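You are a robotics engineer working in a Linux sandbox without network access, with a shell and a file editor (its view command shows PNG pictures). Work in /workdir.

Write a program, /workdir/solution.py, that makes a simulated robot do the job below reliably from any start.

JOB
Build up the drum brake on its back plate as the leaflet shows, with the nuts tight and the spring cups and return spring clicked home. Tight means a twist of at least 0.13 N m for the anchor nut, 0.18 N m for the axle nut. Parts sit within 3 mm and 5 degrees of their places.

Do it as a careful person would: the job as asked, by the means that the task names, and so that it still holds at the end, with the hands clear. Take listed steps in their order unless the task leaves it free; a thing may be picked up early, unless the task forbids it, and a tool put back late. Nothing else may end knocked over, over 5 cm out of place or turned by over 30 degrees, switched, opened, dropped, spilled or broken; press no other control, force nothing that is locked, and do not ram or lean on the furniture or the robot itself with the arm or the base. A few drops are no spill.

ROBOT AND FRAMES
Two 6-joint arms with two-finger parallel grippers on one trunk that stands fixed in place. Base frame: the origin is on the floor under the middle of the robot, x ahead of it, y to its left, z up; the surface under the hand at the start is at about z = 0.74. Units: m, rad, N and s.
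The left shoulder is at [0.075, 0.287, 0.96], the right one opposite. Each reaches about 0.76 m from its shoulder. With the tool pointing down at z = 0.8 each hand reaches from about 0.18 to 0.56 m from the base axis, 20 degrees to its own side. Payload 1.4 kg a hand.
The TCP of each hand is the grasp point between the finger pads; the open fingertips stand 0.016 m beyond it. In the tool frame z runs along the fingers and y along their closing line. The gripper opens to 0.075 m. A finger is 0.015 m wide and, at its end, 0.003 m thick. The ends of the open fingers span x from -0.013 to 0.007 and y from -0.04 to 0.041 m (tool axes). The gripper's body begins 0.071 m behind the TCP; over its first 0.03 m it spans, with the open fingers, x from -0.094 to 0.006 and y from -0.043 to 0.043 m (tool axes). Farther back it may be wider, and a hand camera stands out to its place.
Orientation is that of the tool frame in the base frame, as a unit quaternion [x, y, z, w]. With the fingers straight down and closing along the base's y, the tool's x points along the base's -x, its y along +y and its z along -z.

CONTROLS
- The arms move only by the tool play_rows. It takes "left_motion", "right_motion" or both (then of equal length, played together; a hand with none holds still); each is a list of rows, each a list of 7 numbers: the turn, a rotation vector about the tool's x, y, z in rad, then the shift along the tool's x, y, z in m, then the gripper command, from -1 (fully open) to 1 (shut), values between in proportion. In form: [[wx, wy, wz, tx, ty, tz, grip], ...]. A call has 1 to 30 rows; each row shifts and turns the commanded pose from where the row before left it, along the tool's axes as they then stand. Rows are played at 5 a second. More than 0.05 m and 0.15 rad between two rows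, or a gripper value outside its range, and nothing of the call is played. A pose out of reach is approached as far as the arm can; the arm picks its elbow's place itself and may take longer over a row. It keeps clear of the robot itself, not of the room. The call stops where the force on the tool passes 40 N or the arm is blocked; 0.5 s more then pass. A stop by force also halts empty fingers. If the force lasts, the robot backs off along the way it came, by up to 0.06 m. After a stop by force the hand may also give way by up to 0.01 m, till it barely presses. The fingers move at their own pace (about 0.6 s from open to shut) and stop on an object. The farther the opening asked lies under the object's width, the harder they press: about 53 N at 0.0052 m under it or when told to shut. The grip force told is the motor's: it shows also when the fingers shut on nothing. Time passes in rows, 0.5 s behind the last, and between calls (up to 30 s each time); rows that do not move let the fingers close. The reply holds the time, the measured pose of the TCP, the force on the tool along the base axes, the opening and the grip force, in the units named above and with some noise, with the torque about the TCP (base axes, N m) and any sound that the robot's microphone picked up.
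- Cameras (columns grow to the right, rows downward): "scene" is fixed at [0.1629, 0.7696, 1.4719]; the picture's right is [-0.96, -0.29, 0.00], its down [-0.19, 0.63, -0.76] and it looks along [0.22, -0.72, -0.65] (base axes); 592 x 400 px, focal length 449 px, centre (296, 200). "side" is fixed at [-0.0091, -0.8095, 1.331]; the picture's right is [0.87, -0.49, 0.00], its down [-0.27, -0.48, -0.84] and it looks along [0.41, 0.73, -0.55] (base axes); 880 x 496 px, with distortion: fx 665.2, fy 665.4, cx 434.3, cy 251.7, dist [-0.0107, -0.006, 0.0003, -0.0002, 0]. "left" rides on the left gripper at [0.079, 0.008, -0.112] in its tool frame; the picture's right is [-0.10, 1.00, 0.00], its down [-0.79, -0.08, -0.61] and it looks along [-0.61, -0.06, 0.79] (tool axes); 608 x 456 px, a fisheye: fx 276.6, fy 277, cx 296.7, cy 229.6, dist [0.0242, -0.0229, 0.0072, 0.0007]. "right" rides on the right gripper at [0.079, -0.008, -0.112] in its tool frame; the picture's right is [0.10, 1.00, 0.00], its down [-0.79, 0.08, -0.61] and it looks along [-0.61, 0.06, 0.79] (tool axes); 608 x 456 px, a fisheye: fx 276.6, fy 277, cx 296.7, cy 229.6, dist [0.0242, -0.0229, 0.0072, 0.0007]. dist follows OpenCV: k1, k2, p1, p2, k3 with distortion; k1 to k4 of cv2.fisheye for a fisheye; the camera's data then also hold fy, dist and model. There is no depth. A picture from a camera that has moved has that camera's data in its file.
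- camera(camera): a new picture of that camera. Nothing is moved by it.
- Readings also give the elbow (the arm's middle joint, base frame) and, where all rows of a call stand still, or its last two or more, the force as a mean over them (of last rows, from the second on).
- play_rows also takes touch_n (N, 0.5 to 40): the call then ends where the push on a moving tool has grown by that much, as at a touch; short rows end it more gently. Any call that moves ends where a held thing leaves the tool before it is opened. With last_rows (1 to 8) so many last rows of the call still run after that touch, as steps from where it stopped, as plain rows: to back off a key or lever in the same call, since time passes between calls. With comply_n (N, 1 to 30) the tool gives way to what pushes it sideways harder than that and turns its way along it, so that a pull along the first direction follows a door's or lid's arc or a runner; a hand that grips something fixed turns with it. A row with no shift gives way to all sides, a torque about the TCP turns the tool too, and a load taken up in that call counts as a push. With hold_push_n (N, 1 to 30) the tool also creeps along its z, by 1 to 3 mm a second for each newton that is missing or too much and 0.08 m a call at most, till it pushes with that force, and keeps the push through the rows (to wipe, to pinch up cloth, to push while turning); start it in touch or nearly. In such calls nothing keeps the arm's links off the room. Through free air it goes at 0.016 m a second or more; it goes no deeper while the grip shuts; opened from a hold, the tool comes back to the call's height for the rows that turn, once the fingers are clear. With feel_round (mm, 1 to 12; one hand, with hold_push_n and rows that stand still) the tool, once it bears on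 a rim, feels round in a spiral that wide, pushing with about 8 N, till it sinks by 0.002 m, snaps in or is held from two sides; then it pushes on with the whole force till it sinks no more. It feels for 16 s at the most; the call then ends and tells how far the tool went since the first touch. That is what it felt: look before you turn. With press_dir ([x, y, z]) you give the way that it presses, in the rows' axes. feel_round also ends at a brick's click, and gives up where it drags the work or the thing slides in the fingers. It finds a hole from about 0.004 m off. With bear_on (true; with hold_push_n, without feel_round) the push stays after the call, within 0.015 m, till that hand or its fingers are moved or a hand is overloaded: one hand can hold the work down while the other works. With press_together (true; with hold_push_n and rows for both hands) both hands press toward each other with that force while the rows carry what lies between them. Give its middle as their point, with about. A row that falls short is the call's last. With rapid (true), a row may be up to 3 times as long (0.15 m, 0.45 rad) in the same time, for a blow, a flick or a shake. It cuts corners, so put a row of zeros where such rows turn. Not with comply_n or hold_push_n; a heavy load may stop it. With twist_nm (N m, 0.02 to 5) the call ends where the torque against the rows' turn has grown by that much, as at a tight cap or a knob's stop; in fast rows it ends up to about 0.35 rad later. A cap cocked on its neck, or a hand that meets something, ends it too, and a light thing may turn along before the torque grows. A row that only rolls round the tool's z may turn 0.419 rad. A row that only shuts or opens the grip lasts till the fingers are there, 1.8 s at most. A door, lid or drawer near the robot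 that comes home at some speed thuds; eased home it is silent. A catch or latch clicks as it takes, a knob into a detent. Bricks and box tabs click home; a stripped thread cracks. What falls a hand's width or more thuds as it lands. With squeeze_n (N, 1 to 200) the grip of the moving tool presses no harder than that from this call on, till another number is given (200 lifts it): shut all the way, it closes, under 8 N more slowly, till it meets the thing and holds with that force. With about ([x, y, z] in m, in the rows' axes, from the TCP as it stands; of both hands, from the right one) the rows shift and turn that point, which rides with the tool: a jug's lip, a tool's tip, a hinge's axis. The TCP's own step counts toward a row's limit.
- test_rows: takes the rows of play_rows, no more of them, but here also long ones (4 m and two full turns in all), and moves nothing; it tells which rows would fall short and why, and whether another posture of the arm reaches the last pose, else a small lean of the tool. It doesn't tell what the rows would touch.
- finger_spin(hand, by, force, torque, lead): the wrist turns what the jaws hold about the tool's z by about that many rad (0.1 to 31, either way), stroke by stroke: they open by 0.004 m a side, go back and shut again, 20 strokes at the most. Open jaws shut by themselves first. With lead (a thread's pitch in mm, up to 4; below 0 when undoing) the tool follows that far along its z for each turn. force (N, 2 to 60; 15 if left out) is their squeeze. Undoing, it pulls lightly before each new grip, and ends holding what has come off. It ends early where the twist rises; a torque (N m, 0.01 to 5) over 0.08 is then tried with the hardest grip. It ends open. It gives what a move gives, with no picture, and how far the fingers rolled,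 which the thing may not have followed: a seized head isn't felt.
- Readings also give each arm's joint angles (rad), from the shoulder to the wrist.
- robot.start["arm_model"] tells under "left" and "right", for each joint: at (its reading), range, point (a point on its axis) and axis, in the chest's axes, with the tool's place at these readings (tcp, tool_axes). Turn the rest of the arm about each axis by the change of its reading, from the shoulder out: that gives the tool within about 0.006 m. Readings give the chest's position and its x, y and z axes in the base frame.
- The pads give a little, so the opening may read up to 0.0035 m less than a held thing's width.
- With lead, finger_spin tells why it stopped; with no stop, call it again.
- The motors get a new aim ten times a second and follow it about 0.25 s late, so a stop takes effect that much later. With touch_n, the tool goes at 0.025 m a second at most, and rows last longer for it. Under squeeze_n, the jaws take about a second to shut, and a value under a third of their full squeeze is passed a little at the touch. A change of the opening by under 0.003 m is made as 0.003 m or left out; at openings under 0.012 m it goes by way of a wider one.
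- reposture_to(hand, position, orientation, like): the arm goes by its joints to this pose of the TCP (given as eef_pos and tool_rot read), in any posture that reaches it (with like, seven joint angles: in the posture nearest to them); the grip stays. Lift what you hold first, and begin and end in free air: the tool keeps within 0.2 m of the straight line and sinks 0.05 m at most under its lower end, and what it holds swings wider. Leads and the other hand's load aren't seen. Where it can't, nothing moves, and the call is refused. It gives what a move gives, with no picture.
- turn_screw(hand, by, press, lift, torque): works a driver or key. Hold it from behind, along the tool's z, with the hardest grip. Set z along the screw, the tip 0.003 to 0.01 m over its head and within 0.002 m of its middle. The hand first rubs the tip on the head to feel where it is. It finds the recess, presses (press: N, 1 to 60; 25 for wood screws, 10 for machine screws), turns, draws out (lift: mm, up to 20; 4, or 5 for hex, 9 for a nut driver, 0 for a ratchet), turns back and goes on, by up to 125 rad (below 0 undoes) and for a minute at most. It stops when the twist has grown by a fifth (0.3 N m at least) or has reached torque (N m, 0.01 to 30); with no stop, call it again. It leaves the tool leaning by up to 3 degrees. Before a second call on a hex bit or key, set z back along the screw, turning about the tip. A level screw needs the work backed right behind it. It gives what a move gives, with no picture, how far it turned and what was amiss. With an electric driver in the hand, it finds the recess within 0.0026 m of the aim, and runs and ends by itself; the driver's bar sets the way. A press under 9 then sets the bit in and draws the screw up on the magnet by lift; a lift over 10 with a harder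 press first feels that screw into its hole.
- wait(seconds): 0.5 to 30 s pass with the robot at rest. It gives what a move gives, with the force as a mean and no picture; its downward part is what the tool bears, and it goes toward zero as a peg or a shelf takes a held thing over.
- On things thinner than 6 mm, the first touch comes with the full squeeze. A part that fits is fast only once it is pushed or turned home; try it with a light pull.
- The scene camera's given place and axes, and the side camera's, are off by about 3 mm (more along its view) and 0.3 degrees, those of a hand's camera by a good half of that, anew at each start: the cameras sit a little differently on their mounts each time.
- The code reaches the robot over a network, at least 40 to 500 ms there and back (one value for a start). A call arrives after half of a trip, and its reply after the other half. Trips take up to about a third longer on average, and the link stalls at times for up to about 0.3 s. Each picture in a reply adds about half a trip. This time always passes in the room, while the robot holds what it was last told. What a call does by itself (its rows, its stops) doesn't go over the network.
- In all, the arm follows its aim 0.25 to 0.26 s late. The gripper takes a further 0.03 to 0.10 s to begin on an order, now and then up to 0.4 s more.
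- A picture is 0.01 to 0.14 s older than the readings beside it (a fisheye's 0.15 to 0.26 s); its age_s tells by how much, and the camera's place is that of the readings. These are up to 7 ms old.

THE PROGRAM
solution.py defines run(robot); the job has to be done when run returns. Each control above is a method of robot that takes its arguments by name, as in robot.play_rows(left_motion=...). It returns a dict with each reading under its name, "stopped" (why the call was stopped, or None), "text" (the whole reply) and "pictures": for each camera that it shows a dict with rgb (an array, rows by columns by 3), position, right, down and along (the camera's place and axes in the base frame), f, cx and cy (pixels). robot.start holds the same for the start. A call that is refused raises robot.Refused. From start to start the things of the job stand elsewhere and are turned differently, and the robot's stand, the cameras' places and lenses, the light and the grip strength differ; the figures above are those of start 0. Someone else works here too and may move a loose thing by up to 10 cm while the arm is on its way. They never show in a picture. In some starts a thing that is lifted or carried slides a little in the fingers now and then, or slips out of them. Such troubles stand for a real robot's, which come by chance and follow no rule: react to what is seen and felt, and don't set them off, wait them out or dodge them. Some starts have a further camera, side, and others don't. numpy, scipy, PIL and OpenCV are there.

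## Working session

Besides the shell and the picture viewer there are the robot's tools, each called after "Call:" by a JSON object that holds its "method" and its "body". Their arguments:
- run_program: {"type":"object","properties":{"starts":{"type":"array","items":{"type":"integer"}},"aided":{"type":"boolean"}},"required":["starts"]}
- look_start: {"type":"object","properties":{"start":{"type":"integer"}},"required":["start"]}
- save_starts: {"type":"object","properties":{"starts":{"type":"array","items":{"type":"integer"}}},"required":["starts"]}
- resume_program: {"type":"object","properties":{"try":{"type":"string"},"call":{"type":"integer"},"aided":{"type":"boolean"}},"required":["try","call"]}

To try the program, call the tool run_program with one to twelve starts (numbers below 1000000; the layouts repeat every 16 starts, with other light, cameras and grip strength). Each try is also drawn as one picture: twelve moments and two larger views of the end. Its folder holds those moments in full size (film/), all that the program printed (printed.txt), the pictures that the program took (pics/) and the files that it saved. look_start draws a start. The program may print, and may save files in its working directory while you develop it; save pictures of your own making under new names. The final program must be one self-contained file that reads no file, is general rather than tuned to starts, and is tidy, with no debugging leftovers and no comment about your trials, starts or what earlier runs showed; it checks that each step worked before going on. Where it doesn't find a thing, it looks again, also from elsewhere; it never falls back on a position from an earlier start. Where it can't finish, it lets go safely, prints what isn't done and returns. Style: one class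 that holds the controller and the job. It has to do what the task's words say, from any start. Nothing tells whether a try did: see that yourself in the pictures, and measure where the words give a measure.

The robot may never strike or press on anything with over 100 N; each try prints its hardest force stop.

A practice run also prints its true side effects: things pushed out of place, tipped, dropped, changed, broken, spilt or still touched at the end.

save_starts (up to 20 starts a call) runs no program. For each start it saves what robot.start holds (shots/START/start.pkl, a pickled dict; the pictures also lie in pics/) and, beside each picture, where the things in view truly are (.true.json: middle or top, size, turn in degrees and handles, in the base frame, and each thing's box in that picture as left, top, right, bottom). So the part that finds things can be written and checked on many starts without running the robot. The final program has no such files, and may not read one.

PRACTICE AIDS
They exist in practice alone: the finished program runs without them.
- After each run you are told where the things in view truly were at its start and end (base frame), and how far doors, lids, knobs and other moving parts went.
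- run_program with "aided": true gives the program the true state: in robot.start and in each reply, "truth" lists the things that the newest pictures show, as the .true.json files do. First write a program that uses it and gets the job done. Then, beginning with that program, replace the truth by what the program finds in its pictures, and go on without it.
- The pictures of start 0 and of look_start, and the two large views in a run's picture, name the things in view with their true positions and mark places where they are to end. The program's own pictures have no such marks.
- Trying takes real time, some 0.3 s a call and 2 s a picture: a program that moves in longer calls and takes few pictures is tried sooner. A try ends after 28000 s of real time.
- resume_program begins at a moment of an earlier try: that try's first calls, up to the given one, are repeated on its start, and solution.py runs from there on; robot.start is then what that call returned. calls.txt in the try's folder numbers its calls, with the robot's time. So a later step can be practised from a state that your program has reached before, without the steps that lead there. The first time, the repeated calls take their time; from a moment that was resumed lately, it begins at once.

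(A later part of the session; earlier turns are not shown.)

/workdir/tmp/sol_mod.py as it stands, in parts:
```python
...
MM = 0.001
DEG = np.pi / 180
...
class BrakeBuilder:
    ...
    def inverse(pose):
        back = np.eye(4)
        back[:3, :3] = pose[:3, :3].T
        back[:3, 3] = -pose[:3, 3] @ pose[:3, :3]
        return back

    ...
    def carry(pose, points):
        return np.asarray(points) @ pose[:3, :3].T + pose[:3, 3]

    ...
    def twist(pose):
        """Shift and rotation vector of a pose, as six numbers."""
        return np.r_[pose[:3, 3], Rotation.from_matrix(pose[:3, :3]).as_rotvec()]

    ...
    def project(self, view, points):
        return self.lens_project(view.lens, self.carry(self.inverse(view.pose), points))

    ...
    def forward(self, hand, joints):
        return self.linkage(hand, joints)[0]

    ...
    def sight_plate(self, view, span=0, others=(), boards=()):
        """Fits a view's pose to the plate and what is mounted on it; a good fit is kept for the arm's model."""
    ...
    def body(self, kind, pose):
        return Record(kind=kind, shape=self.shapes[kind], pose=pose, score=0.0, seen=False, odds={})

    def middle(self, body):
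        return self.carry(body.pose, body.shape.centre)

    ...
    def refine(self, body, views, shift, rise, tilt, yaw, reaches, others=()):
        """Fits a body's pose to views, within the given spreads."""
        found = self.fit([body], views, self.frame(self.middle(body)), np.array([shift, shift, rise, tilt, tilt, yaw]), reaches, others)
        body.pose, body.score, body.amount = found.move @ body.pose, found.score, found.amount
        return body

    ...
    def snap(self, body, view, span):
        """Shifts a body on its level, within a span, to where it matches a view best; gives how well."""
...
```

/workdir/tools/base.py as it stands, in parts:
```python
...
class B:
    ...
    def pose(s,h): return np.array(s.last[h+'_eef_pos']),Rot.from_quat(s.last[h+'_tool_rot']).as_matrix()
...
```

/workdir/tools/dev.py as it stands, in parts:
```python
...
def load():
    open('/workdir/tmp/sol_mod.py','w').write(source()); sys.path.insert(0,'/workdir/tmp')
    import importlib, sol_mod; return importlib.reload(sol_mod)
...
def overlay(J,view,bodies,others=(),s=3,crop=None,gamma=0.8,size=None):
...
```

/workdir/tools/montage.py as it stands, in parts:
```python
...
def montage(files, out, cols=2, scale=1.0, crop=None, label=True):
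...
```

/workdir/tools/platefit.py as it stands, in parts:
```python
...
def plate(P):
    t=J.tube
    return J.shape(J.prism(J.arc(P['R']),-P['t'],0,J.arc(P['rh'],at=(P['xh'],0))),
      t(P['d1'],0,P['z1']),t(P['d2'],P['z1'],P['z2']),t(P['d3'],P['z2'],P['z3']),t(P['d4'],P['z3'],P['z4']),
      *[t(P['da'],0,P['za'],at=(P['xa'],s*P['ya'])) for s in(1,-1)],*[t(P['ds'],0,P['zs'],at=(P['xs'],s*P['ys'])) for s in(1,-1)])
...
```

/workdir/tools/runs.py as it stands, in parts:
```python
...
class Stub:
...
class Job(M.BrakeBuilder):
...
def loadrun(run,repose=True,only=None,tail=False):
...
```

```bash
cd /workdir; grep -A4 "feel_round" runs/013_start15/replies.txt | cut -c1-420 | head -70; tail -20 runs/013_start10/log.txt | cut -c1-200
```

```text
#79 play_rows {'right_motion': [[0, 0, 0, 0, 0, 0, 1.0], [0, 0, 0, 0, 0, 0, 1.0], [0, 0, 0, 0, 0, 0, 1.0]], 'hold_push_n': 8, 'press_dir': [0.06877357263623336, 0.004752043378652924, 0.9976209770201186], 'feel_round': 4}
time_s: 237.1
right joints allow a turn about the tool's z of: [1.92, -2.094]
the right tool went since the first touch: [0.0003, 0.0004, 0.0]
#81 play_rows {'right_motion': [[0, 0, 0, 0, 0, 0, 1.0], [0, 0, 0, 0, 0, 0, 1.0], [0, 0, 0, 0, 0, 0, 1.0]], 'hold_push_n': 8, 'press_dir': [0.08464501783184389, 0.0022476021744150267, 0.9964086356714861], 'feel_round': 4}
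time_s: 254.2
right joints allow a turn about the tool's z of: [1.92, -2.094]
the right tool went since the first touch: [0.0001, -0.0003, 0.0001]
#83 play_rows {'right_motion': 1}
--
#106 play_rows {'left_motion': [[0, 0, 0, 0, 0, 0, 1.0], [0, 0, 0, 0, 0, 0, 1.0], [0, 0, 0, 0, 0, 0, 1.0]], 'hold_push_n': 8, 'press_dir': [0.11288790215315081, -0.006010420729451035, 0.9935895512685888], 'feel_round': 4}
time_s: 328.8
left joints allow a turn about the tool's z of: [2.094, -1.92]
the left tool went since the first touch: [0.0005, -0.0002, 0.0]
#108 play_rows {'left_motion': [[0, 0, 0, 0, 0, 0, 1.0], [0, 0, 0, 0, 0, 0, 1.0], [0, 0, 0, 0, 0, 0, 1.0]], 'hold_push_n': 8, 'press_dir': [0.12689594444500016, -0.0024915696889040145, 0.991912905130232], 'feel_round': 4}
time_s: 345.8
left joints allow a turn about the tool's z of: [2.094, -1.92]
the left tool went since the first touch: [0.0006, -0.0001, 0.0]
#110 play_rows {'left_motion': 1}
--
#140 play_rows {'left_motion': [[0, 0, 0, 0, 0, 0, 1.0], [0, 0, 0, 0, 0, 0, 1.0], [0, 0, 0, 0, 0, 0, 1.0]], 'hold_push_n': 8, 'press_dir': [0.40026695920279926, 0.01975617992570709, 0.9161856005882694], 'feel_round': 4}
time_s: 452.3
left joints allow a turn about the tool's z of: [2.094, -1.92]
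the left tool went since the first touch: [0.0001, -0.0002, -0.0003]
#142 play_rows {'left_motion': 1}
--
#168 play_rows {'left_motion': [[0, 0, 0, 0, 0, 0, 1.0], [0, 0, 0, 0, 0, 0, 1.0], [0, 0, 0, 0, 0, 0, 1.0]], 'hold_push_n': 8, 'press_dir': [0.17169104218474027, 0.0025558018402973373, 0.9851475290079507], 'feel_round': 4}
time_s: 537.3
left joints allow a turn about the tool's z of: [2.443, -1.745]
the left tool went since the first touch: [0.0003, -0.0001, 0.0001]
#170 play_rows {'left_motion': [[0, 0, 0, 0, 0, 0, 1.0], [0, 0, 0, 0, 0, 0, 1.0], [0, 0, 0, 0, 0, 0, 1.0]], 'hold_push_n': 8, 'press_dir': [0.22561848772917534, 0.02470453389453644, 0.9739024509671663], 'feel_round': 4}
time_s: 554.4
left joints allow a turn about the tool's z of: [2.443, -1.745]
the left tool went since the first touch: [-0.0001, -0.0002, 0.0]
#172 play_rows {'left_motion': 1}
--
#226 play_rows {'right_motion': [[0, 0, 0, 0, 0, 0, 1.0], [0, 0, 0, 0, 0, 0, 1.0], [0, 0, 0, 0, 0, 0, 1.0]], 'hold_push_n': 8, 'press_dir': [0.1746359087493803, 0.021549725832494097, 0.9843972311479866], 'feel_round': 4}
time_s: 698.8
right joints allow a turn about the tool's z of: [1.571, -2.618]
the right tool went since the first touch: [-0.0011, -0.0003, 0.0005]
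#228 play_rows {'right_motion': [[0, 0, 0, 0, 0, 0, 1.0], [0, 0, 0, 0, 0, 0, 1.0], [0, 0, 0, 0, 0, 0, 1.0]], 'hold_push_n': 8, 'press_dir': [0.24581971555075785, 0.010162613814678242, 0.9692622909857777], 'feel_round': 4}
time_s: 715.9
right joints allow a turn about the tool's z of: [1.571, -2.443]
the right tool went since the first touch: [0.0004, -0.0003, -0.0016]
#230 play_rows {'right_motion': 1}
--
#270 play_rows {'left_motion': [[0, 0, 0, 0, 0, 0, 1.0], [0, 0, 0, 0, 0, 0, 1.0], [0, 0, 0, 0, 0, 0, 1.0]], 'hold_push_n': 8, 'press_dir': [0.432774517602445, 0.010215771911129792, 0.901444316038562], 'feel_round': 4}
time_s: 849.1
left joints allow a turn about the tool's z of: [1.745, -2.269]
the left tool went since the first touch: [0.0003, -0.0004, 0.0003]
#272 play_rows {'left_motion': 1}
  File "solution.py", line 1397, in resurvey
    views = self.survey()
  File "solution.py", line 946, in survey
    self.move_both([self.stance(hand, *stance) for hand, stance in zip(self.hands, stances)])
    ~~~~~~~~~~~~~~^^^^^^^^^^^^^^^^^^^^^^^^^^^^^^^^^^^^^^^^^^^^^^^^^^^^^^^^^^^^^^^^^^^^^^^^^^^
  File "solution.py", line 933, in move_both
    self.play(*tracks)
    ~~~~~~~~~^^^^^^^^^
  File "solution.py", line 613, in play
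    reply = self.robot.play_rows(**motions, **options)
  File "solution.py", line 1723, in f
    out=getattr(s.r,k)(**kw); s.n+=1; s.truth=out.get('truth') or s.truth
           ~~~~~~~~~~~~^^
Refused: row 1 steps farther than a row can; nothing moved

155 468 648 end 468 79.6
```

View /workdir/runs/013_start15/film.png

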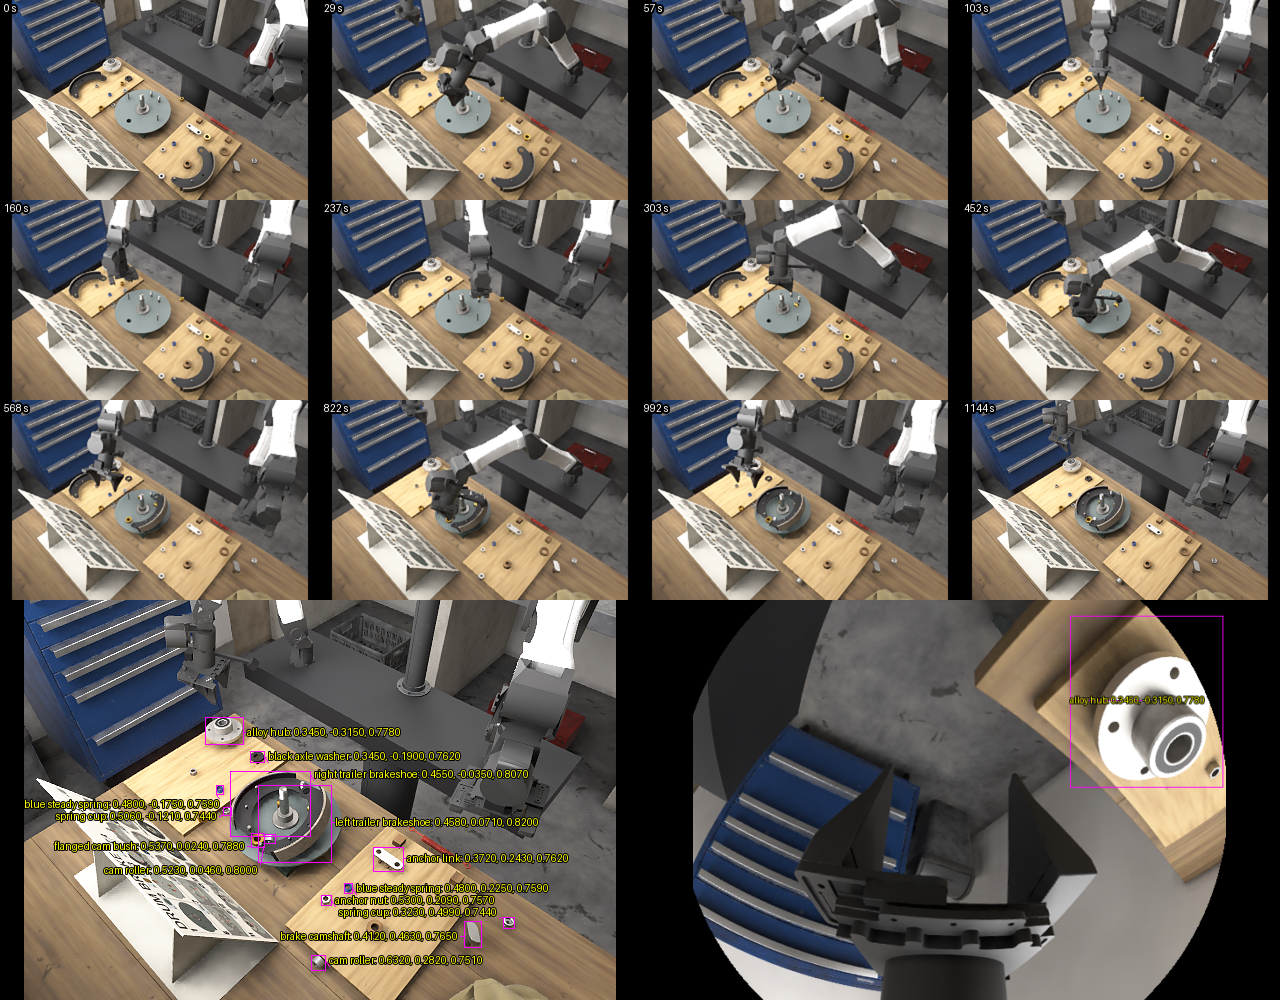

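```bash
cd /workdir; export OMP_NUM_THREADS=1 OPENBLAS_NUM_THREADS=1; cat > tmp/t30.py <<'E'
import sys; sys.path.insert(0,'/workdir/tools')
from runs import *
ims=[]
for s in (15,6,1):
    J,V,T=loadrun('runs/013_start%d'%s,repose=False,only=lambda k:k['tag'] and k['tag'].startswith('felt'))
    print(s,J.plate.pose[:3,3],[ (np.round(h.model[:6]/DEG,2),np.round((h.mount-h.given_mount)[:3,3]/MM,2)) for h in J.hands])
    for v in V[0:5:2]:
        h=v.hand; J.mounted=[]; held=J.body(v.held,v.pose@J.inverse(h.mount)@v.grip); sg=J.sight_plate(v,6,[held])
        if sg: v.pose=J.plate.pose@sg.camera
        held=J.body(v.held,v.pose@J.inverse(h.mount)@v.grip)
        c=J.project(v,J.middle(held)).astype(int); crop=(c[0]-50,c[1]-55,c[0]+50,c[1]+35)
        ims.append(overlay(J,v,[J.plate,held],s=4,crop=crop,gamma=.6))
cv2.imwrite('tmp/m.png',montage(ims,3) if False else np.vstack([np.hstack(ims[i:i+3]) for i in range(0,len(ims)-2,3)]))
E
python tmp/t30.py; grep "resight\|calibrated" runs/013_start15/log.txt | tail -9 | cut -c1-200
```

```text
15 [0.454 0.034 0.792] [(array([-1.6 ,  0.1 , -0.09,  2.35, -0.6 , -2.98]), array([-3.09, -2.6 ,  5.12])), (array([ 1.48, -0.35, -0.04, -1.43, -0.37, -3.57]), array([ 0.05,  0.7 , -1.69]))]
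6 [ 0.452 -0.068  0.793] [(array([-1.51, -0.1 , -0.08,  2.9 , -0.37,  0.83]), array([-2.21, -0.35,  1.24])), (array([ 0.92, -0.37,  0.06,  0.1 , -0.59, -2.25]), array([ 0.46, -0.43,  0.42]))]
1 [ 0.447 -0.029  0.793] [(array([-0.92, -0.26,  0.24,  1.94, -2.77,  0.88]), array([ 0.72,  1.57, -2.41])), (array([-0.38, -0.6 ,  0.63,  2.08,  0.16,  0.03]), array([-0.02,  2.55,  0.7 ]))]
55 126 152 calibrated 20 7.98 [0.4542 0.0341 0.7917 0.0255] [-1.62 0.09 -0.07 2.26 -0.67 -3.11] [1.39 -0.46 0.10 -1.55 -0.59 -3.70]
55 126 165 calibrated 22 14.9 [0.4542 0.0341 0.7917 0.0255] [-1.58 0.09 -0.07 2.34 -0.56 -2.94] [1.47 -0.42 0.05 -1.53 -0.41 -3.60]
55 126 172 calibrated 22 15.6 [0.4542 0.0341 0.7917 0.0255] [-1.60 0.10 -0.09 2.35 -0.60 -2.98] [1.48 -0.35 -0.04 -1.43 -0.37 -3.57]
62 174 295 resight anchor bush 0.439 [-0.0056 -0.4973 -0.0603]
92 278 416 resight anchor bush 0.418 [-0.9429 0.4029 -0.236]
120 376 529 resight cam bush 0.299 [1.53 0.80 -1.33]
151 474 632 resight left shoe 0.564 [0.15 1.25 -1.70]
210 639 853 resight right shoe 0.545 [0.2252 0.2685 -0.4216]
249 769 999 resight roller 0.302 [3.48 -2.02 0.26]
```

View /workdir/tmp/m.png

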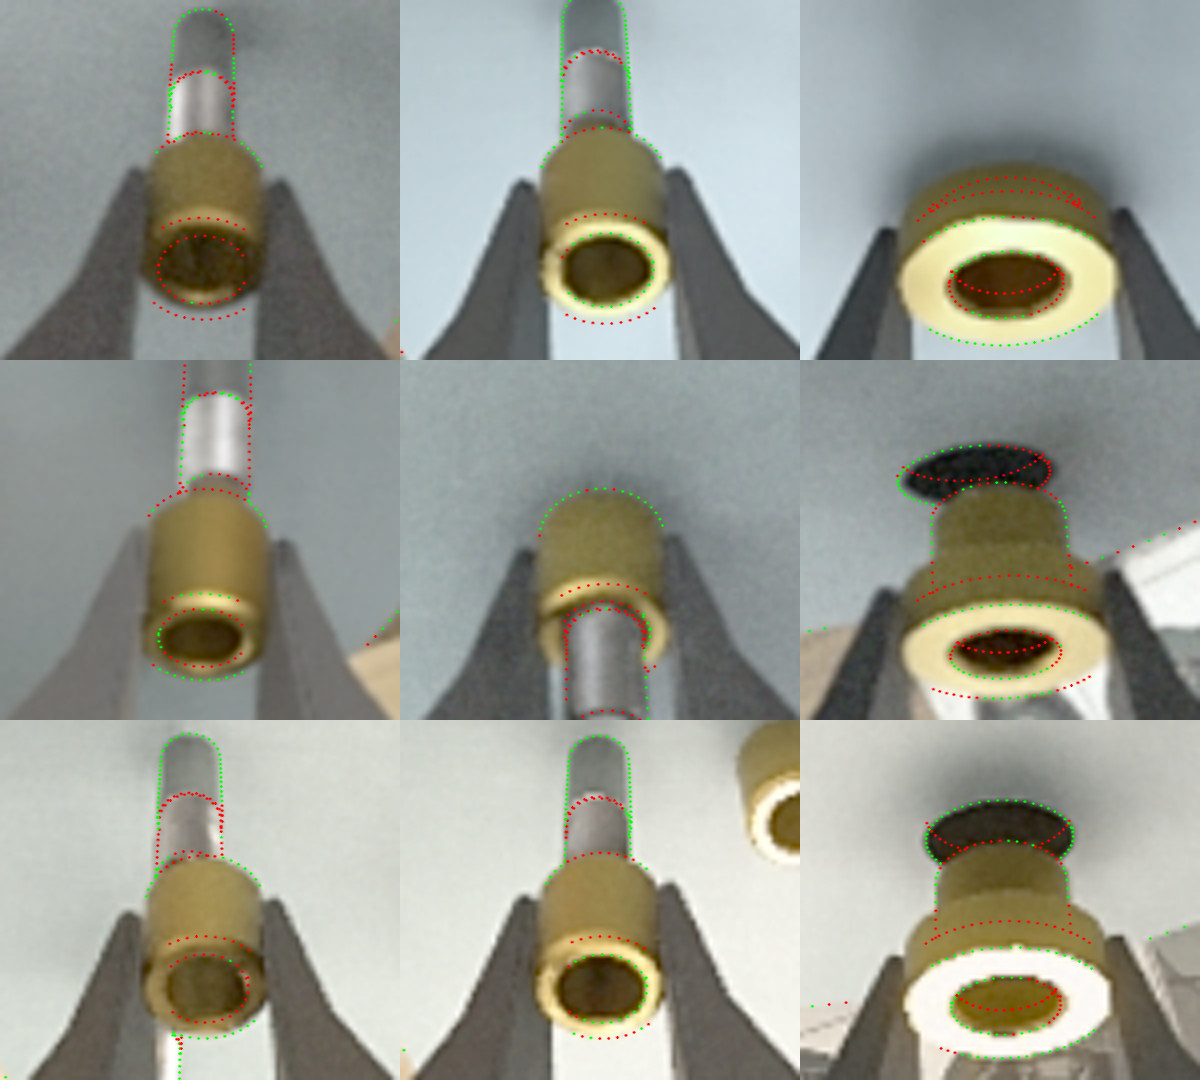

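```bash
cd /workdir; export OMP_NUM_THREADS=1 OPENBLAS_NUM_THREADS=1; python - <<'E'
import json,glob,collections
D=collections.defaultdict(collections.Counter)
for f in glob.glob('shots/*/pics/000_scene.true.json'):
    t=json.load(open(f)); 
    for x in (t['things'] if isinstance(t,dict) else t): D[x['name']][tuple(x['size'])]+=1
for k,v in D.items(): print(k,v.most_common(3))
print(x)
E
for s in 1 6 10 15; do grep "inspected\|shut\|mount " runs/013_start$s/log.txt | cut -d' ' -f4- | cut -c1-110; echo; done; cat tools/pfit.py | head -40
```

```text
anchor bush [((0.017, 0.017, 0.019), 32)]
left trailer brakeshoe [((0.108, 0.193, 0.034), 16)]
cam roller [((0.021, 0.021, 0.014), 32)]
blue steady spring [((0.016, 0.015, 0.014), 32)]
right trailer brakeshoe [((0.108, 0.193, 0.034), 16)]
flanged cam bush [((0.028, 0.028, 0.021), 16)]
brake camshaft [((0.019, 0.042, 0.05), 16)]
anchor link [((0.072, 0.024, 0.005), 16)]
alloy hub [((0.096, 0.096, 0.052), 16)]
black axle washer [((0.036, 0.036, 0.004), 16)]
spring cup [((0.019, 0.019, 0.009), 32)]
anchor nut [((0.017, 0.02, 0.01), 16)]
{'name': 'spring cup', 'centre': [0.333, -0.199, 0.756], 'size': [0.019, 0.019, 0.009], 'yaw': 175.0, 'tilt': 0, 'foot_top_z': [0.752, 0.761], 'box': [254, 286, 264, 296]}
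mount left [-0.72 -1.57 2.41] 0.551
mount right [0.02 -2.55 -0.70] 0.621
inspected anchor bush [0.2677 0.2034 0.7545] 0 0.319 0.00404
shut left 17 16.2 50.3
inspected anchor bush [0.2951 -0.1184 0.754] 0 0.393 0.00362
shut left 17 16.2 50.1
inspected cam bush [0.3625 0.4359 0.7519] 0 0.364 0.000426
shut left 28 26.6 50.1
inspected left shoe [0.5745 0.3207 0.7619] 6.24 0.278 0.00169
shut left 7.5 8.7 50.1
inspected right shoe [0.503 -0.3665 0.7691] 0 0.255 0.0111
shut right 7.5 8.7 50.3
inspected camshaft [0.4253 0.3953 0.7692] 2.87 0.285 0.00294
shut left 42 0 39
inspected washer [0.3347 -0.2439 0.7662] 0 0.523 0.0232

mount left [2.21 0.35 -1.24] 0.56
mount right [-0.46 0.4277 -0.4207] 0.538
inspected anchor bush [0.5877 -0.3055 0.7633] 8.54e-07 0.364 0.0131
shut right 17 16.2 55.9
inspected anchor bush [0.49 0.1837 0.7643] 0 0.348 0.0141
shut left 17 16.2 56.3
inspected cam bush [0.3533 0.3506 0.7552] 0 0.318 0.00406
shut left 28 26.6 56.3
inspected left shoe [0.5036 0.2738 0.7715] 3.24 0.279 0.0104
shut left 7.5 8.7 56.3
inspected right shoe [0.5013 -0.4178 0.7718] 2.72 0.393 0.0116
shut right 7.5 8.1 55.7
inspected camshaft [0.2962 0.0021 0.771] 0 0.24 0.0053
shut right 42 39.8 56.2
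inspected roller [0.3472 -0.2429 0.7608] 0 0.427 0.0131
shut right 20.7 19.9 56.2
inspected roller [0.6263 0.2864 0.7472] 0 0.319 -0.000448
shut left 20.7 19.6 56
inspected link [0.3632 0.1493 0.7653] 0 0.296 0.0221
shut right 24 22.7 56.3

mount left [-0.6801 0.2833 0.1704] 0.619
mount right [0.7056 0.164 0.9838] 0.503
inspected anchor bush [0.4062 -0.0323 0.7555] 0 0.402 0.00523
shut right 17 16.3 57.9
inspected anchor bush [0.5981 -0.337 0.7621] 0 0.408 0.0119
shut right 17 16.1 58.3
inspected cam bush [0.4408 0.2685 0.7646] 0 0.414 0.0133
shut right 28 26.6 57.9

mount left [3.09 2.60 -5.12] 0.663
mount right [-0.05 -0.70 1.69] 0.606
inspected anchor bush [0.3958 -0.1769 0.7653] 0 0.364 0.0161
shut right 17 16.2 56.9
inspected anchor bush [0.2611 0.0974 0.7557] 0 0.365 0.00653
shut left 17 16.1 57
inspected cam bush [0.3596 0.3167 0.7656] 8.54e-07 0.273 0.0154
shut left 28 26.7 56.9
inspected left shoe [0.5025 0.3737 0.7699] 0 0.537 0.0132
shut left 7.5 8.5 57.3
inspected right shoe [0.5206 -0.302 0.77] 2.34 0.472 0.0101
shut right 7.5 8.5 57.3
inspected camshaft [0.4231 0.463 0.7474] 95.8 0.311 -0.00406
inspected roller [0.4196 -0.1337 0.755] 8.54e-07 0.447 0.00828
shut left 20.7 19.1 56.7
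inspected anchor nut [0.489 -0.2637 0.7633] 8.54e-07 0.392 0.0187
inspected anchor nut [0.4895 -0.2637 0.7624] 0 0.376 0.0178
inspected anchor nut [0.5217 0.2219 0.7562] 8.54e-07 0.522 0.0116
inspected cup [0.5091 -0.1127 0.7436] 0 0.407 -0.000858
inspected washer [0.3478 -0.1869 0.7668] 0 0.415 0.025
inspected anchor nut [0.489 -0.2636 0.7634] 8.54e-07 0.378 0.0188
inspected cup [0.5088 -0.1121 0.7436] 0 0.335 -0.000802
inspected anchor nut [0.5211 0.2222 0.7576] 0 0.384 0.013
inspected cup [0.3015 0.5103 0.754] 0 0.227 0.00957

# parametric shape fitting over many close-ups
import sys; sys.path.insert(0,'/workdir/tools')
from runs import *
from scipy.spatial import cKDTree
def place(J,v,shape,pose,span=22,others=()):
    b=R(shape=shape,pose=pose.copy()); e=J.visible_edges(v,[b]); best=None
    if len(e.points)<5: return 0,pose
    for sc,sh in J.best_shifts(v,e,span,4):
        p=pose.copy(); p[:2,3]+=np.linalg.lstsq(J.edge_slopes(v,e,J.frame(p[:3,3]))[:,:2],e.normals@sh)[0]
        f=J.fit([R(shape=shape,pose=p)],[v],J.frame(p[:3,3]),np.array([.005,.005,.002,.01,.01,.05]),(3,2,1.5,1))
        if best is None or f.score>best[0]: best=f.score,f.move@p
    return best
def pfit(J,build,P,items,free,its=6,zs=.002,reach=(2,1.5,1.2,1,1,.8,.8,.8,.8,.8),ps=1.5):
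    # items: list of [view,pose,variant]
    names=list(free); P0=dict(P); base=[it[1].copy() for it in items]
    for k in range(its):
        vs={it[2] for it in items}; S={a:build(P,a) for a in vs}; SP=[{a:build({**P,n:P[n]+.03},a) for a in vs} for n in names]
        n=len(names); A=np.zeros((n+6*len(items),)*2); g=np.zeros(len(A)); sc=[]
        for i,(v,pose,a) in enumerate(items):
            e=J.visible_edges(v,[R(shape=S[a],pose=pose)]); off,w=J.edge_offsets(v,e,reach[k]); cols=[]
            for sp in SP:
                pts=J.contour(R(shape=sp[a],pose=pose),v.pose[:3,3])[0]; d,j=cKDTree(pts).query(e.points)
                cols.append(((J.project(v,pts[j])-e.pixels)*e.normals).sum(1)/.03*(d<1.5e-4))
            Jm=np.c_[np.array(cols).T.reshape(len(off),n),J.edge_slopes(v,e,J.frame(pose[:3,3]))]; w=w/(1+(off/(reach[k]*.6))**2)**2/.49
            ix=np.r_[np.arange(n),n+6*i+np.arange(6)]; A[np.ix_(ix,ix)]+=Jm.T@(Jm*w[:,None]); g[ix]+=Jm.T@(w*off)
            sp=np.array([.02,.02,zs,.01,.01,.1]); ix=ix[n:]; A[ix,ix]+=1/sp**2
            g[ix]-=np.r_[pose[:3,3]-base[i][:3,3],J.twist(pose@J.inverse(base[i]))[3:]]/sp**2
            sc.append(J.edge_support(v,e)[0]@e.weights/e.weights.sum())
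        A[np.arange(n),np.arange(n)]+=1/ps**2; g[:n]-=np.array([P[a]-P0[a] for a in names])/ps**2
        d=np.linalg.solve(A,g)
        for a,x in zip(names,d): P[a]+=x
        for i,it in enumerate(items):
            x=d[n+6*i:n+6*i+6]; it[1]=it[1].copy(); it[1][:3,3]+=x[:3]; it[1][:3,:3]=J.frame(turn=x[3:])[:3,:3]@it[1][:3,:3]
    sd=np.sqrt(np.diag(np.linalg.inv(A)))
    print(' '.join('%s=%.2f(%.2f)'%(a,P[a],s) for a,s in zip(names,sd))); print(' score',np.round(sc,2)); print(' dz',np.round([(it[1][2,3]-b[2,3])/MM for it,b in zip(items,base)],1))
    return S
```

```bash
cd /workdir; export OMP_NUM_THREADS=1 OPENBLAS_NUM_THREADS=1; cat > tmp/t31.py <<'E'
import sys; sys.path.insert(0,'/workdir/tools')
from runs import *
ims=[]
for s in (10,15,1):
    J,V,T=loadrun('runs/013_start%d'%s,repose=False,only=lambda k:k['tag'] and k['tag'].startswith(('inspect anchor bush','take anchor bush')))
    for i in range(0,6,3):
        vs=V[i:i+3]; b=[J.body(k,p) for k,p,seen in vs[2].loose if seen and k=='anchor bush'][0]; print(s,J.middle(b))
        for v in vs:
            sg=J.sight_plate(v,4,boards=J.boards)
            if sg: d=J.plate.pose@sg.camera; print('   ',v.tag,v.hand.name,'eye',v.pose[:3,3],'corr',(d-v.pose)[:3,3]/MM,J.twist(d@J.inverse(v.pose))[3:]/DEG,'at part',(J.carry(d@J.inverse(v.pose),J.middle(b))-J.middle(b))/MM,sg.score, 'lag',v.lag)
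            c=J.body(b.kind,b.pose.copy()); J.snap(c,v,.004); J.refine(c,[v],10*MM,10*MM,0,0,(2,1.5,1.2,.8,.8)); print('      mono',(J.middle(c)-J.middle(b))/MM,c.score)
            if len(ims)<12: ims.append(overlay(J,v,[c],s=5,size=60,gamma=.6))
cv2.imwrite('tmp/m.png',np.vstack([np.hstack(ims[i:i+4]) for i in range(0,12,4)]))
E
python tmp/t31.py
```

```text
10 [ 0.406 -0.032  0.755]
    inspect anchor bush right eye [ 0.41  -0.091  0.907] corr [-0.011 -2.374  0.24 ] [-0.456 -0.428 -0.047] at part [ 1.171 -3.581 -0.243] 0.3712407059394959 lag [-0.773  0.977  1.    -1.    -0.644 -1.   ]
      mono [ 0.161 -0.28   1.079] 0.3190580540421553
    inspect anchor bush right eye [ 0.301 -0.037  0.886] corr [-0.505 -2.105 -2.837] [-0.173 -0.599  0.226] at part [ 0.83  -2.077 -1.74 ] 0.3122555422927924 lag [-0.716  0.902  1.    -1.     1.     0.97 ]
      mono [ 4.516  0.017 -5.706] 0.4886027571701502
    take anchor bush right eye [ 0.364 -0.122  0.888] corr [-0.636 -1.989 -0.707] [ 0.03  -0.562 -0.233] at part [ 1.029 -2.096 -0.234] 0.3836238313489545 lag [-0.013 -0.05  -0.003  0.002  0.002 -0.001]
      mono [ 0.429 -0.205 -3.594] 0.2919999280169044
10 [ 0.598 -0.337  0.762]
    inspect anchor bush right eye [ 0.516 -0.413  0.882] corr [-0.723  1.034  2.655] [ 0.337 -0.62  -0.384] at part [1.077 1.182 3.995] 0.27401672208155664 lag [ 0.867 -0.442 -1.    -1.    -1.     0.679]
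      mono [ 0.28   0.451 -1.19 ] 0.4732530333447681
      mono [ 1.069 -0.708 -0.927] 0.47883648647637067
    take anchor bush right eye [ 0.49  -0.346  0.887] corr [-0.039 -1.114  2.263] [ 0.439 -0.148 -0.113] at part [ 0.301 -0.375  2.612] 0.39891201257180897 lag [ 0.015  0.    -0.094  0.079  0.002  0.037]
      mono [ 3.213  0.464 -0.634] 0.5206686255395293
15 [ 0.396 -0.177  0.765]
    inspect anchor bush right eye [ 0.369 -0.233  0.914] corr [ 2.658 -1.269 -1.149] [ 0.458 -0.293  0.481] at part [ 2.942  0.152 -0.555] 0.22166646205153817 lag [-0.228  0.794 -1.    -0.973 -0.789 -1.   ]
      mono [ 0.003  0.797 -2.14 ] 0.3742634295341245
    inspect anchor bush right eye [ 0.337 -0.161  0.916] corr [-0.747 -1.212  2.12 ] [ 0.221 -0.535  0.117] at part [ 0.686 -0.511  2.617] 0.32894842542558433 lag [-0.829  0.003 -0.33  -0.845  1.     1.   ]
      mono [-0.251  0.175  0.834] 0.36220026482737483
    take anchor bush right eye [ 0.311 -0.207  0.909] corr [ 0.36  -1.076 -0.14 ] [ 0.441 -0.347  0.171] at part [1.138 0.282 0.608] 0.24529812048226235 lag [-0.04   0.011  0.007  0.011  0.    -0.006]
      mono [ 0.412 -0.364 -0.673] 0.43336597315397296
15 [0.261 0.097 0.756]
    inspect anchor bush left eye [0.203 0.108 0.897] corr [ 0.828  0.083 -0.885] [0.05  0.039 0.25 ] at part [ 0.776  0.46  -0.934] 0.2843133314985379 lag [ 0.01   0.961  0.64  -0.507  0.822  1.   ]
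      mono [-0.341  0.128  0.488] 0.3364110499613819
    inspect anchor bush left eye [0.264 0.158 0.896] corr [ 1.567  2.312 -1.66 ] [ 0.028 -0.28  -0.108] at part [ 2.137  2.386 -1.704] 0.3597963835647767 lag [ 1.     0.694 -0.084  1.    -1.    -1.   ]
      mono [ 0.14  -0.548 -0.787] 0.4153237753859369
    take anchor bush left eye [0.204 0.162 0.892] corr [-0.186  2.701 -0.225] [-0.325 -0.068 -0.03 ] at part [-0.058  1.901  0.212] 0.30128683856505967 lag [-0.05  -0.009 -0.056  0.123 -0.081 -0.014]
      mono [-0.731  0.16  -0.774] 0.4216421555897132
1 [0.268 0.203 0.754]
    inspect anchor bush left eye [0.204 0.197 0.903] corr [-1.046  1.487 -0.428] [-0.093 -0.029  0.224] at part [-0.996  1.496 -0.406] 0.41585148170365543 lag [ 0.434  0.388  1.    -1.     1.     1.   ]
      mono [ 1.567  0.572 -4.481] 0.44165988124440375
    inspect anchor bush left eye [0.25  0.268 0.902] corr [-0.697  3.587 -1.102] [ 0.03   0.047 -0.167] at part [-1.004  3.613 -1.151] 0.3651420943045341 lag [ 0.717  0.551  0.922 -0.666 -0.799 -0.784]
      mono [ 0.631 -1.88  -3.11 ] 0.3983291371379092
    take anchor bush left eye [0.176 0.214 0.897] corr [-1.04  1.6  -0.32] [ 0.004 -0.137  0.221] at part [-0.66   1.963 -0.102] 0.3857090738613268 lag [-0.01   0.011 -0.117  0.162  0.017  0.053]
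      mono [ 2.32  -0.359 -5.72 ] 0.5450668608577064
1 [ 0.295 -0.118  0.754]
    inspect anchor bush right eye [ 0.281 -0.214  0.892] corr [ 0.047 -2.946 -0.036] [-0.153 -0.076  0.182] at part [-0.072 -3.269 -0.271] 0.4437040981867505 lag [ 0.814  0.793  1.    -1.    -0.911 -0.837]
      mono [ 0.287  1.083 -1.522] 0.25665602413022315
    inspect anchor bush right eye [ 0.213 -0.121  0.899] corr [-0.7    0.278 -1.03 ] [-0.148 -0.288 -0.287] at part [ 0.043 -0.51  -0.622] 0.3082429398184877 lag [-0.696  0.788  1.    -1.     0.955  1.   ]
      mono [ 4.089 -0.276 -6.365] 0.4864410513425018
    take anchor bush left eye [ 0.258 -0.034  0.897] corr [-0.692  1.315 -1.923] [ 0.643 -0.162  0.24 ] at part [ 0.062  3.083 -2.752] 0.3947242263889571 lag [ 0.016 -0.006 -0.107 -0.005  0.049  0.008]
      mono [ 0.036 -3.712  1.303] 0.4317343877736408
```

```bash
cd /workdir; cat exp/ident.py; ls runs/012_start0; head -5 runs/013_start15/calls.txt; sed -n 77,81p runs/013_start15/calls.txt | cut -c1-200; grep -v "sight \|calibrated\|route\|settle" runs/013_start10/log.txt | sed -n 28,80p | cut -c1-150
```

```text
def experiment(s):
    rng=np.random.default_rng(int(s.hands[0].joints[1]*1e5)); L=[]; H=s.hands
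    def go(tag,paths):
        b=[(h.command.copy(),h.joints.copy()) for h in H]; t=s.reply['time_s']
        s.play(*[(h,np.array(p)) for h,p in zip(H,paths)])
        for h,p,x in zip(H,paths,b): L.append(dict(tag=tag,blk=blk,h=h.name,c0=x[0],q0=x[1],path=np.array(p),q1=h.joints.copy(),t0=t,t1=s.reply['time_s'],f=s.reply[h.name+'_contact_force'],m=s.reply[h.name+'_wrist_torque']))
    for blk,st in enumerate(((.42,.3,.92,0,12),(.62,.3,.92,0,35))):
        s.move_both([s.stance(h,*st) for h in H]); q0=[h.joints.copy() for h in H]
        for sg in (1,-1):
            go('pre',[np.linspace(h.command,q+sg*PLAY*.3,4)[1:] for h,q in zip(H,q0)])
            for k in range(22): go('step',[[h.command+sg*PLAY*.09] for h in H])
        for n in (1,2):
            for k in range(22):
                go('pulse%d'%n,[[h.joints+np.where(h.joints>q,-1,1)*PLAY*rng.uniform(1,2.3 if n==1 else 1.9,6)]*n+[h.joints] for h,q in zip(H,q0)])
        for rows,back in ((2,1.0),(4,1.5),(8,1.5)):
            for k in range(8):
                if k%4==0: sg=rng.choice([-1,1],6); g=[q+rng.uniform(-1,1,6)*DEG for q in q0]
                else: g=[q+rng.uniform(-.2,.2,6)*DEG for q in g]
                go('ramp%d'%rows,[np.vstack([np.linspace(h.command,q-sg*(PLAY+back*DEG),3)[1:],[q-sg*(PLAY+back*DEG),q+sg*(PLAY-back*DEG)],np.linspace(q+sg*(PLAY-back*DEG),q+sg*PLAY,rows+1)[1:]]) for h,q in zip(H,g)])
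                if k%4==3: go('hold',[[h.command]*15 for h in H]); go('centre',[[h.joints]*10 for h in H])
        pickle.dump(L,open('d.pkl','wb'))
calls.txt
d.pkl
film
film.png
log.txt
pics
printed.txt
replies.txt
solution.py
state.pkl
1 2.1 s play_rows
2 2.3 s camera
3 8.8 s play_rows
4 8.9 s camera
5 9.1 s camera
77 215.5 s play_rows
78 219.3 s play_rows
79 237.1 s play_rows
80 237.2 s camera
81 254.2 s play_rows
56 125 204 large spring [0.3662 0.1101 0.7638] 135 139 0.101
56 125 205 large spring [0.3665 0.096 0.7565] 180 178 0.186
56 125 205 large spring [0.3678 0.0953 0.748] 225 135 0.114
56 125 205 large spring [0.3673 0.0988 0.749] 270 87.9 0.0878
56 125 205 large spring [0.3658 0.0995 0.764] 315 44.1 0.1
56 125 205 large spring [0.3671 0.0983 0.7491] 0 2.88 0.202
56 125 206 large spring [0.3726 0.0977 0.7517] 45 62.7 0.17
56 125 206 large spring [0.3585 0.0968 0.7448] 90 98.8 0.118
56 125 206 large spring [0.3583 0.1006 0.7452] 135 116 0.118
56 125 206 large spring [0.3683 0.0981 0.7596] 180 172 0.165
56 125 206 large spring [0.3646 0.0985 0.7541] 225 133 0.146
56 125 206 large spring [0.3719 0.096 0.752] 270 82.8 0.0936
56 125 207 large spring [0.3726 0.1004 0.7512] 315 58 0.0921
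56 125 209 large link [0.4621 0.1366 0.7634] 0.577
56 125 210 large link [0.3594 -0.3267 0.7403] 0.123
56 125 210 large link [0.3601 -0.3013 0.7408] 0.106
56 125 211 large link [0.3872 0.116 0.7502] 0.205
56 125 211 large link [0.3675 0.1442 0.7517] 0.0895
56 125 223 large camshaft [0.372 -0.4662 0.7637] 0.111
56 125 223 large camshaft [0.3645 0.1017 0.7755] 0.0322
56 125 224 large camshaft [0.3883 -0.4662 0.7597] 0.135
56 125 224 large camshaft [0.5374 -0.4556 0.7668] 0.0525
56 125 224 large camshaft [0.3746 -0.4049 0.7815] 0.0455
56 125 258 stock hub [0.438 -0.4174 0.7812] 0.276 {'hub': 0.58}
56 125 258 stock link [0.4621 0.1366 0.7634] 1.32 {'link': 0.58}
56 125 258 stock right shoe [0.6088 -0.4179 0.7685] 3.37 {'right shoe': 0.34}
56 125 258 stock left shoe [0.6056 0.2536 0.7705] 6.42 {'left shoe': 0.31}
56 125 258 stock return spring [0.3674 0.0974 0.7482] 8.39 {'return spring': 0.23}
56 125 258 stock steady spring [0.5694 0.116 0.7612] 0.722 {'steady spring': 0.45}
56 125 258 stock steady spring [0.5733 -0.277 0.7624] 0.324 {'steady spring': 0.41}
56 125 258 stock cup [0.3818 -0.0978 0.747] 0.236 {'cup': 0.46, 'washer': 0.18, 'anchor nut': 0.26, 'roller': 0.27}
56 125 258 stock cup [0.4524 0.3772 0.7441] 0.535 {'anchor nut': 0.24, 'roller': 0.21, 'cup': 0.36}
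56 125 258 stock anchor bush [0.4077 -0.0343 0.7518] 0.929 {'anchor bush': 0.43, 'axle nut': 0.1, 'cam bush': 0.17}
56 125 258 stock anchor nut [0.5795 -0.3728 0.7561] 0.0995 {'anchor nut': 0.48, 'roller': 0.16, 'cup': 0.38}
56 125 258 stock roller [0.6322 0.3379 0.7491] 0.701 {'cup': 0.37, 'anchor nut': 0.23, 'roller': 0.49}
56 125 258 stock roller [0.5149 -0.275 0.7615] 0.652 {'cup': 0.32, 'anchor nut': 0.23, 'roller': 0.54}
56 125 258 stock anchor bush [0.6011 -0.3355 0.7626] 0.983 {'axle nut': 0.15, 'anchor bush': 0.46, 'cam bush': 0.22}
56 125 258 stock cam bush [0.4419 0.2686 0.763] 0.694 {'axle nut': 0.25, 'cam bush': 0.47, 'anchor bush': 0.31}
56 125 258 stock anchor nut [0.3733 -0.0232 0.747] 0.621 {'camshaft': -0.11, 'washer': 0.2, 'roller': 0.22, 'cup': 0.38, 'anchor nut': 0.55}
56 125 258 stock axle nut [0.6437 -0.3267 0.7576] 0.399 {'cam bush': 0.26, 'axle nut': 0.43, 'anchor bush': 0.25}
56 125 258 stock washer [0.4386 -0.2916 0.7645] 1.6 {'camshaft': -0.06, 'washer': 0.48}
56 125 258 stock washer [0.7609 0.116 0.7414] 0.122 {'cup': -0.14, 'washer': 0.09}
56 125 258 stock roller [0.317 -0.451 0.7502] 90.3 {'camshaft': -0.02, 'cup': -0.03, 'anchor nut': 0.19, 'roller': 0.19}
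60 165 280 inspected anchor bush [0.4062 -0.0323 0.7555] 0 0.402 0.00523
60 165 281 PLAN anchor bush right 17 35 10 0.0068 0.0302
66 181 291 shut right 17 16.3 57.9
68 184 297 held anchor bush 0.166 59.2 [-0.94 0.02 0.94 0.16 -0.25 -0.02]
70 190 306 held anchor bush 0.217 59.9 [-0.79 0.30 0.59 0.00 -0.47 0.01]
70 190 306 offset [-0.90 -1.71 13.27]
73 198 319 held anchor bush 0.191 58.9 [-0.73 0.28 0.52 0.04 -0.37 0.01]
73 198 319 offset [-0.22 0.19 2.87]
74 202 324 lined [0.23 0.37 39.49] F [-1.30 0.20 -0.70] 16.3
75 220 347 felt [3.24 1.38 37.64] F [-0.80 -0.60 6.50] 16.3
```

```bash
cd /workdir; export OMP_NUM_THREADS=1 OPENBLAS_NUM_THREADS=1; cat > tmp/t32.py <<'E'
import sys; sys.path.insert(0,'/workdir/tools')
from runs import *
J=Job(Stub())
for run in ('012_start0','012_start21'):
  L=pickle.load(open('runs/%s/d.pkl'%run,'rb'))
  for h in J.hands:
   for blk in (0,1):
    A=[];B=[]
    for d in L:
        if d['h']!=h.name or d['blk']!=blk: continue
        q=d['q1']; T=J.forward(h,q); Jm=[]
        for e in np.eye(6)*1e-5:
            T2=J.forward(h,q+e); Jm.append(np.r_[(T2-T)[:3,3],J.twist(T2@J.inverse(T))[3:]]/1e-5)
        A.append(d['path'][-1]-q); B.append(np.array(Jm)@np.r_[d['f'],d['m']])
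    A=np.array(A);B=np.array(B); P=np.array([np.polyfit(A[:,k],B[:,k],1) for k in range(6)])
    print(run,h.name,blk,'K',P[:,0],'off deg',P[:,1]/P[:,0]/DEG,'rms',(B-A*P[:,0]-P[:,1]).std(0))
E
python tmp/t32.py; grep -v "sight \|calibrated\|route\|settle" runs/013_start10/log.txt | sed -n 81,140p | cut -c1-150 | grep -v "held\|offset"
```

```text
012_start0 left 0 K [-12.888 -12.49  -19.024   3.532   0.769  -2.597] off deg [ 0.181  0.152  0.035 -0.145  1.379  0.149] rms [0.19  0.258 0.299 0.22  0.095 0.032]
012_start0 left 1 K [-14.28   -4.57  -39.072 -10.078   0.086  -2.367] off deg [ 0.172 -1.166 -0.163 -0.403  5.942  0.257] rms [0.25  0.487 0.49  0.517 0.082 0.03 ]
012_start0 right 0 K [ -8.372 -10.616 -19.302   4.617   0.625  -2.447] off deg [ 0.028  0.036 -0.012 -0.163  0.62   0.04 ] rms [0.18  0.234 0.302 0.254 0.085 0.029]
012_start0 right 1 K [-17.792  -2.193 -33.753   2.86   -0.012  -2.047] off deg [-0.083 -0.888  0.307 -0.422 34.753 -0.196] rms [0.297 0.503 0.51  0.528 0.093 0.033]
012_start21 left 0 K [-16.217  -8.057 -24.393   6.6     1.009  -2.944] off deg [-0.065  0.033  0.1   -0.124  0.25   0.07 ] rms [0.193 0.282 0.325 0.296 0.1   0.037]
012_start21 left 1 K [-16.83   -6.265 -25.648  -3.152   2.205  -2.501] off deg [0.228 1.089 1.468 3.981 0.265 0.349] rms [0.264 0.421 0.49  0.463 0.079 0.033]
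012_start21 right 0 K [-15.991  -6.398 -24.668   9.519   0.393  -2.471] off deg [ 0.023 -0.179 -0.009 -0.009  1.329  0.018] rms [0.16  0.271 0.335 0.309 0.085 0.029]
012_start21 right 1 K [-13.277  -7.405 -23.968 -10.042   0.365  -2.406] off deg [0.376 0.911 0.327 0.482 2.383 0.272] rms [0.259 0.41  0.469 0.428 0.078 0.029]
76 220 350 seen [2.99 2.45 39.16] F [-0.80 -0.60 6.50] 16.3
77 237 368 felt [3.38 2.10 39.22] F [1.30 0.70 8.20] 16.3
78 237 370 seen [3.44 2.35 39.06] F [1.30 0.70 8.20] 16.3
81 241 375 DONE anchor bush 0.00738 [0.25 1.43 0.90 -0.01 0.00 0.02]
85 250 384 inspected anchor bush [0.5981 -0.337 0.7621] 0 0.408 0.0119
85 250 384 PLAN anchor bush right 17 35 15 0.0577 0.103
93 276 404 shut right 17 16.1 58.3
101 297 429 lined [-0.72 -0.75 40.60] F [-0.90 -1.20 -0.20] 16.1
102 315 452 felt [5.55 1.20 36.02] F [2.10 1.50 8.30] 16.1
103 315 454 seen [7.94 2.99 36.89] F [2.10 1.50 8.30] 16.1
104 332 476 felt [7.81 3.02 36.71] F [1.90 0.70 7.40] 16.1
105 332 479 seen [6.97 2.12 37.11] F [1.90 0.70 7.40] 16.1
108 336 484 DONE anchor bush 0.0598 [0.93 -2.98 0.57 0.18 0.01 -0.08]
113 347 494 inspected cam bush [0.4408 0.2685 0.7646] 0 0.414 0.0133
113 347 494 PLAN cam bush right 28 46 55 0.344 1.28
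123 380 525 shut right 28 26.6 57.9
135 415 568 lined [3.44 0.39 25.57] F [2.50 0.50 -0.10] 26.6
136 436 594 felt [24.68 6.49 14.29] F [1.30 -1.00 11.00] 26.6
137 436 596 seen [23.92 11.15 17.07] F [1.30 -1.00 11.00] 26.6
138 453 617 felt [25.89 13.49 16.55] F [-1.20 -1.50 8.90] 26.6
139 453 619 seen [27.15 13.72 17.90] F [-1.20 -1.50 8.90] 26.6
142 456 626 DONE cam bush 0.14 [-0.25 0.49 -0.00 -0.11 -0.06 -0.03]
155 468 648 Traceback (most recent call last):
  File "solution.py", line 1741, in run
    try: experiment(job)
         ~~~~~~~~~~^^^^^
  File "solution.py", line 1750, in experiment
    part=s.fetch(p.kind,p); s.dump()
  File "solution.py", line 1390, in fetch
    self.take_stock(self.resurvey())
                    ~~~~~~~~~~~~~^^
  File "solution.py", line 1397, in resurvey
    views = self.survey()
  File "solution.py", line 946, in survey
    self.move_both([self.stance(hand, *stance) for hand, stance in zip(self.hands, stances)])
    ~~~~~~~~~~~~~~^^^^^^^^^^^^^^^^^^^^^^^^^^^^^^^^^^^^^^^^^^^^^^^^^^^^^^^^^^^^^^^^^^^^^^^^^^^
  File "solution.py", line 933, in move_both
    self.play(*tracks)
    ~~~~~~~~~^^^^^^^^^
  File "solution.py", line 613, in play
    reply = self.robot.play_rows(**motions, **options)
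  File "solution.py", line 1723, in f
    out=getattr(s.r,k)(**kw); s.n+=1; s.truth=out.get('truth') or s.truth
```

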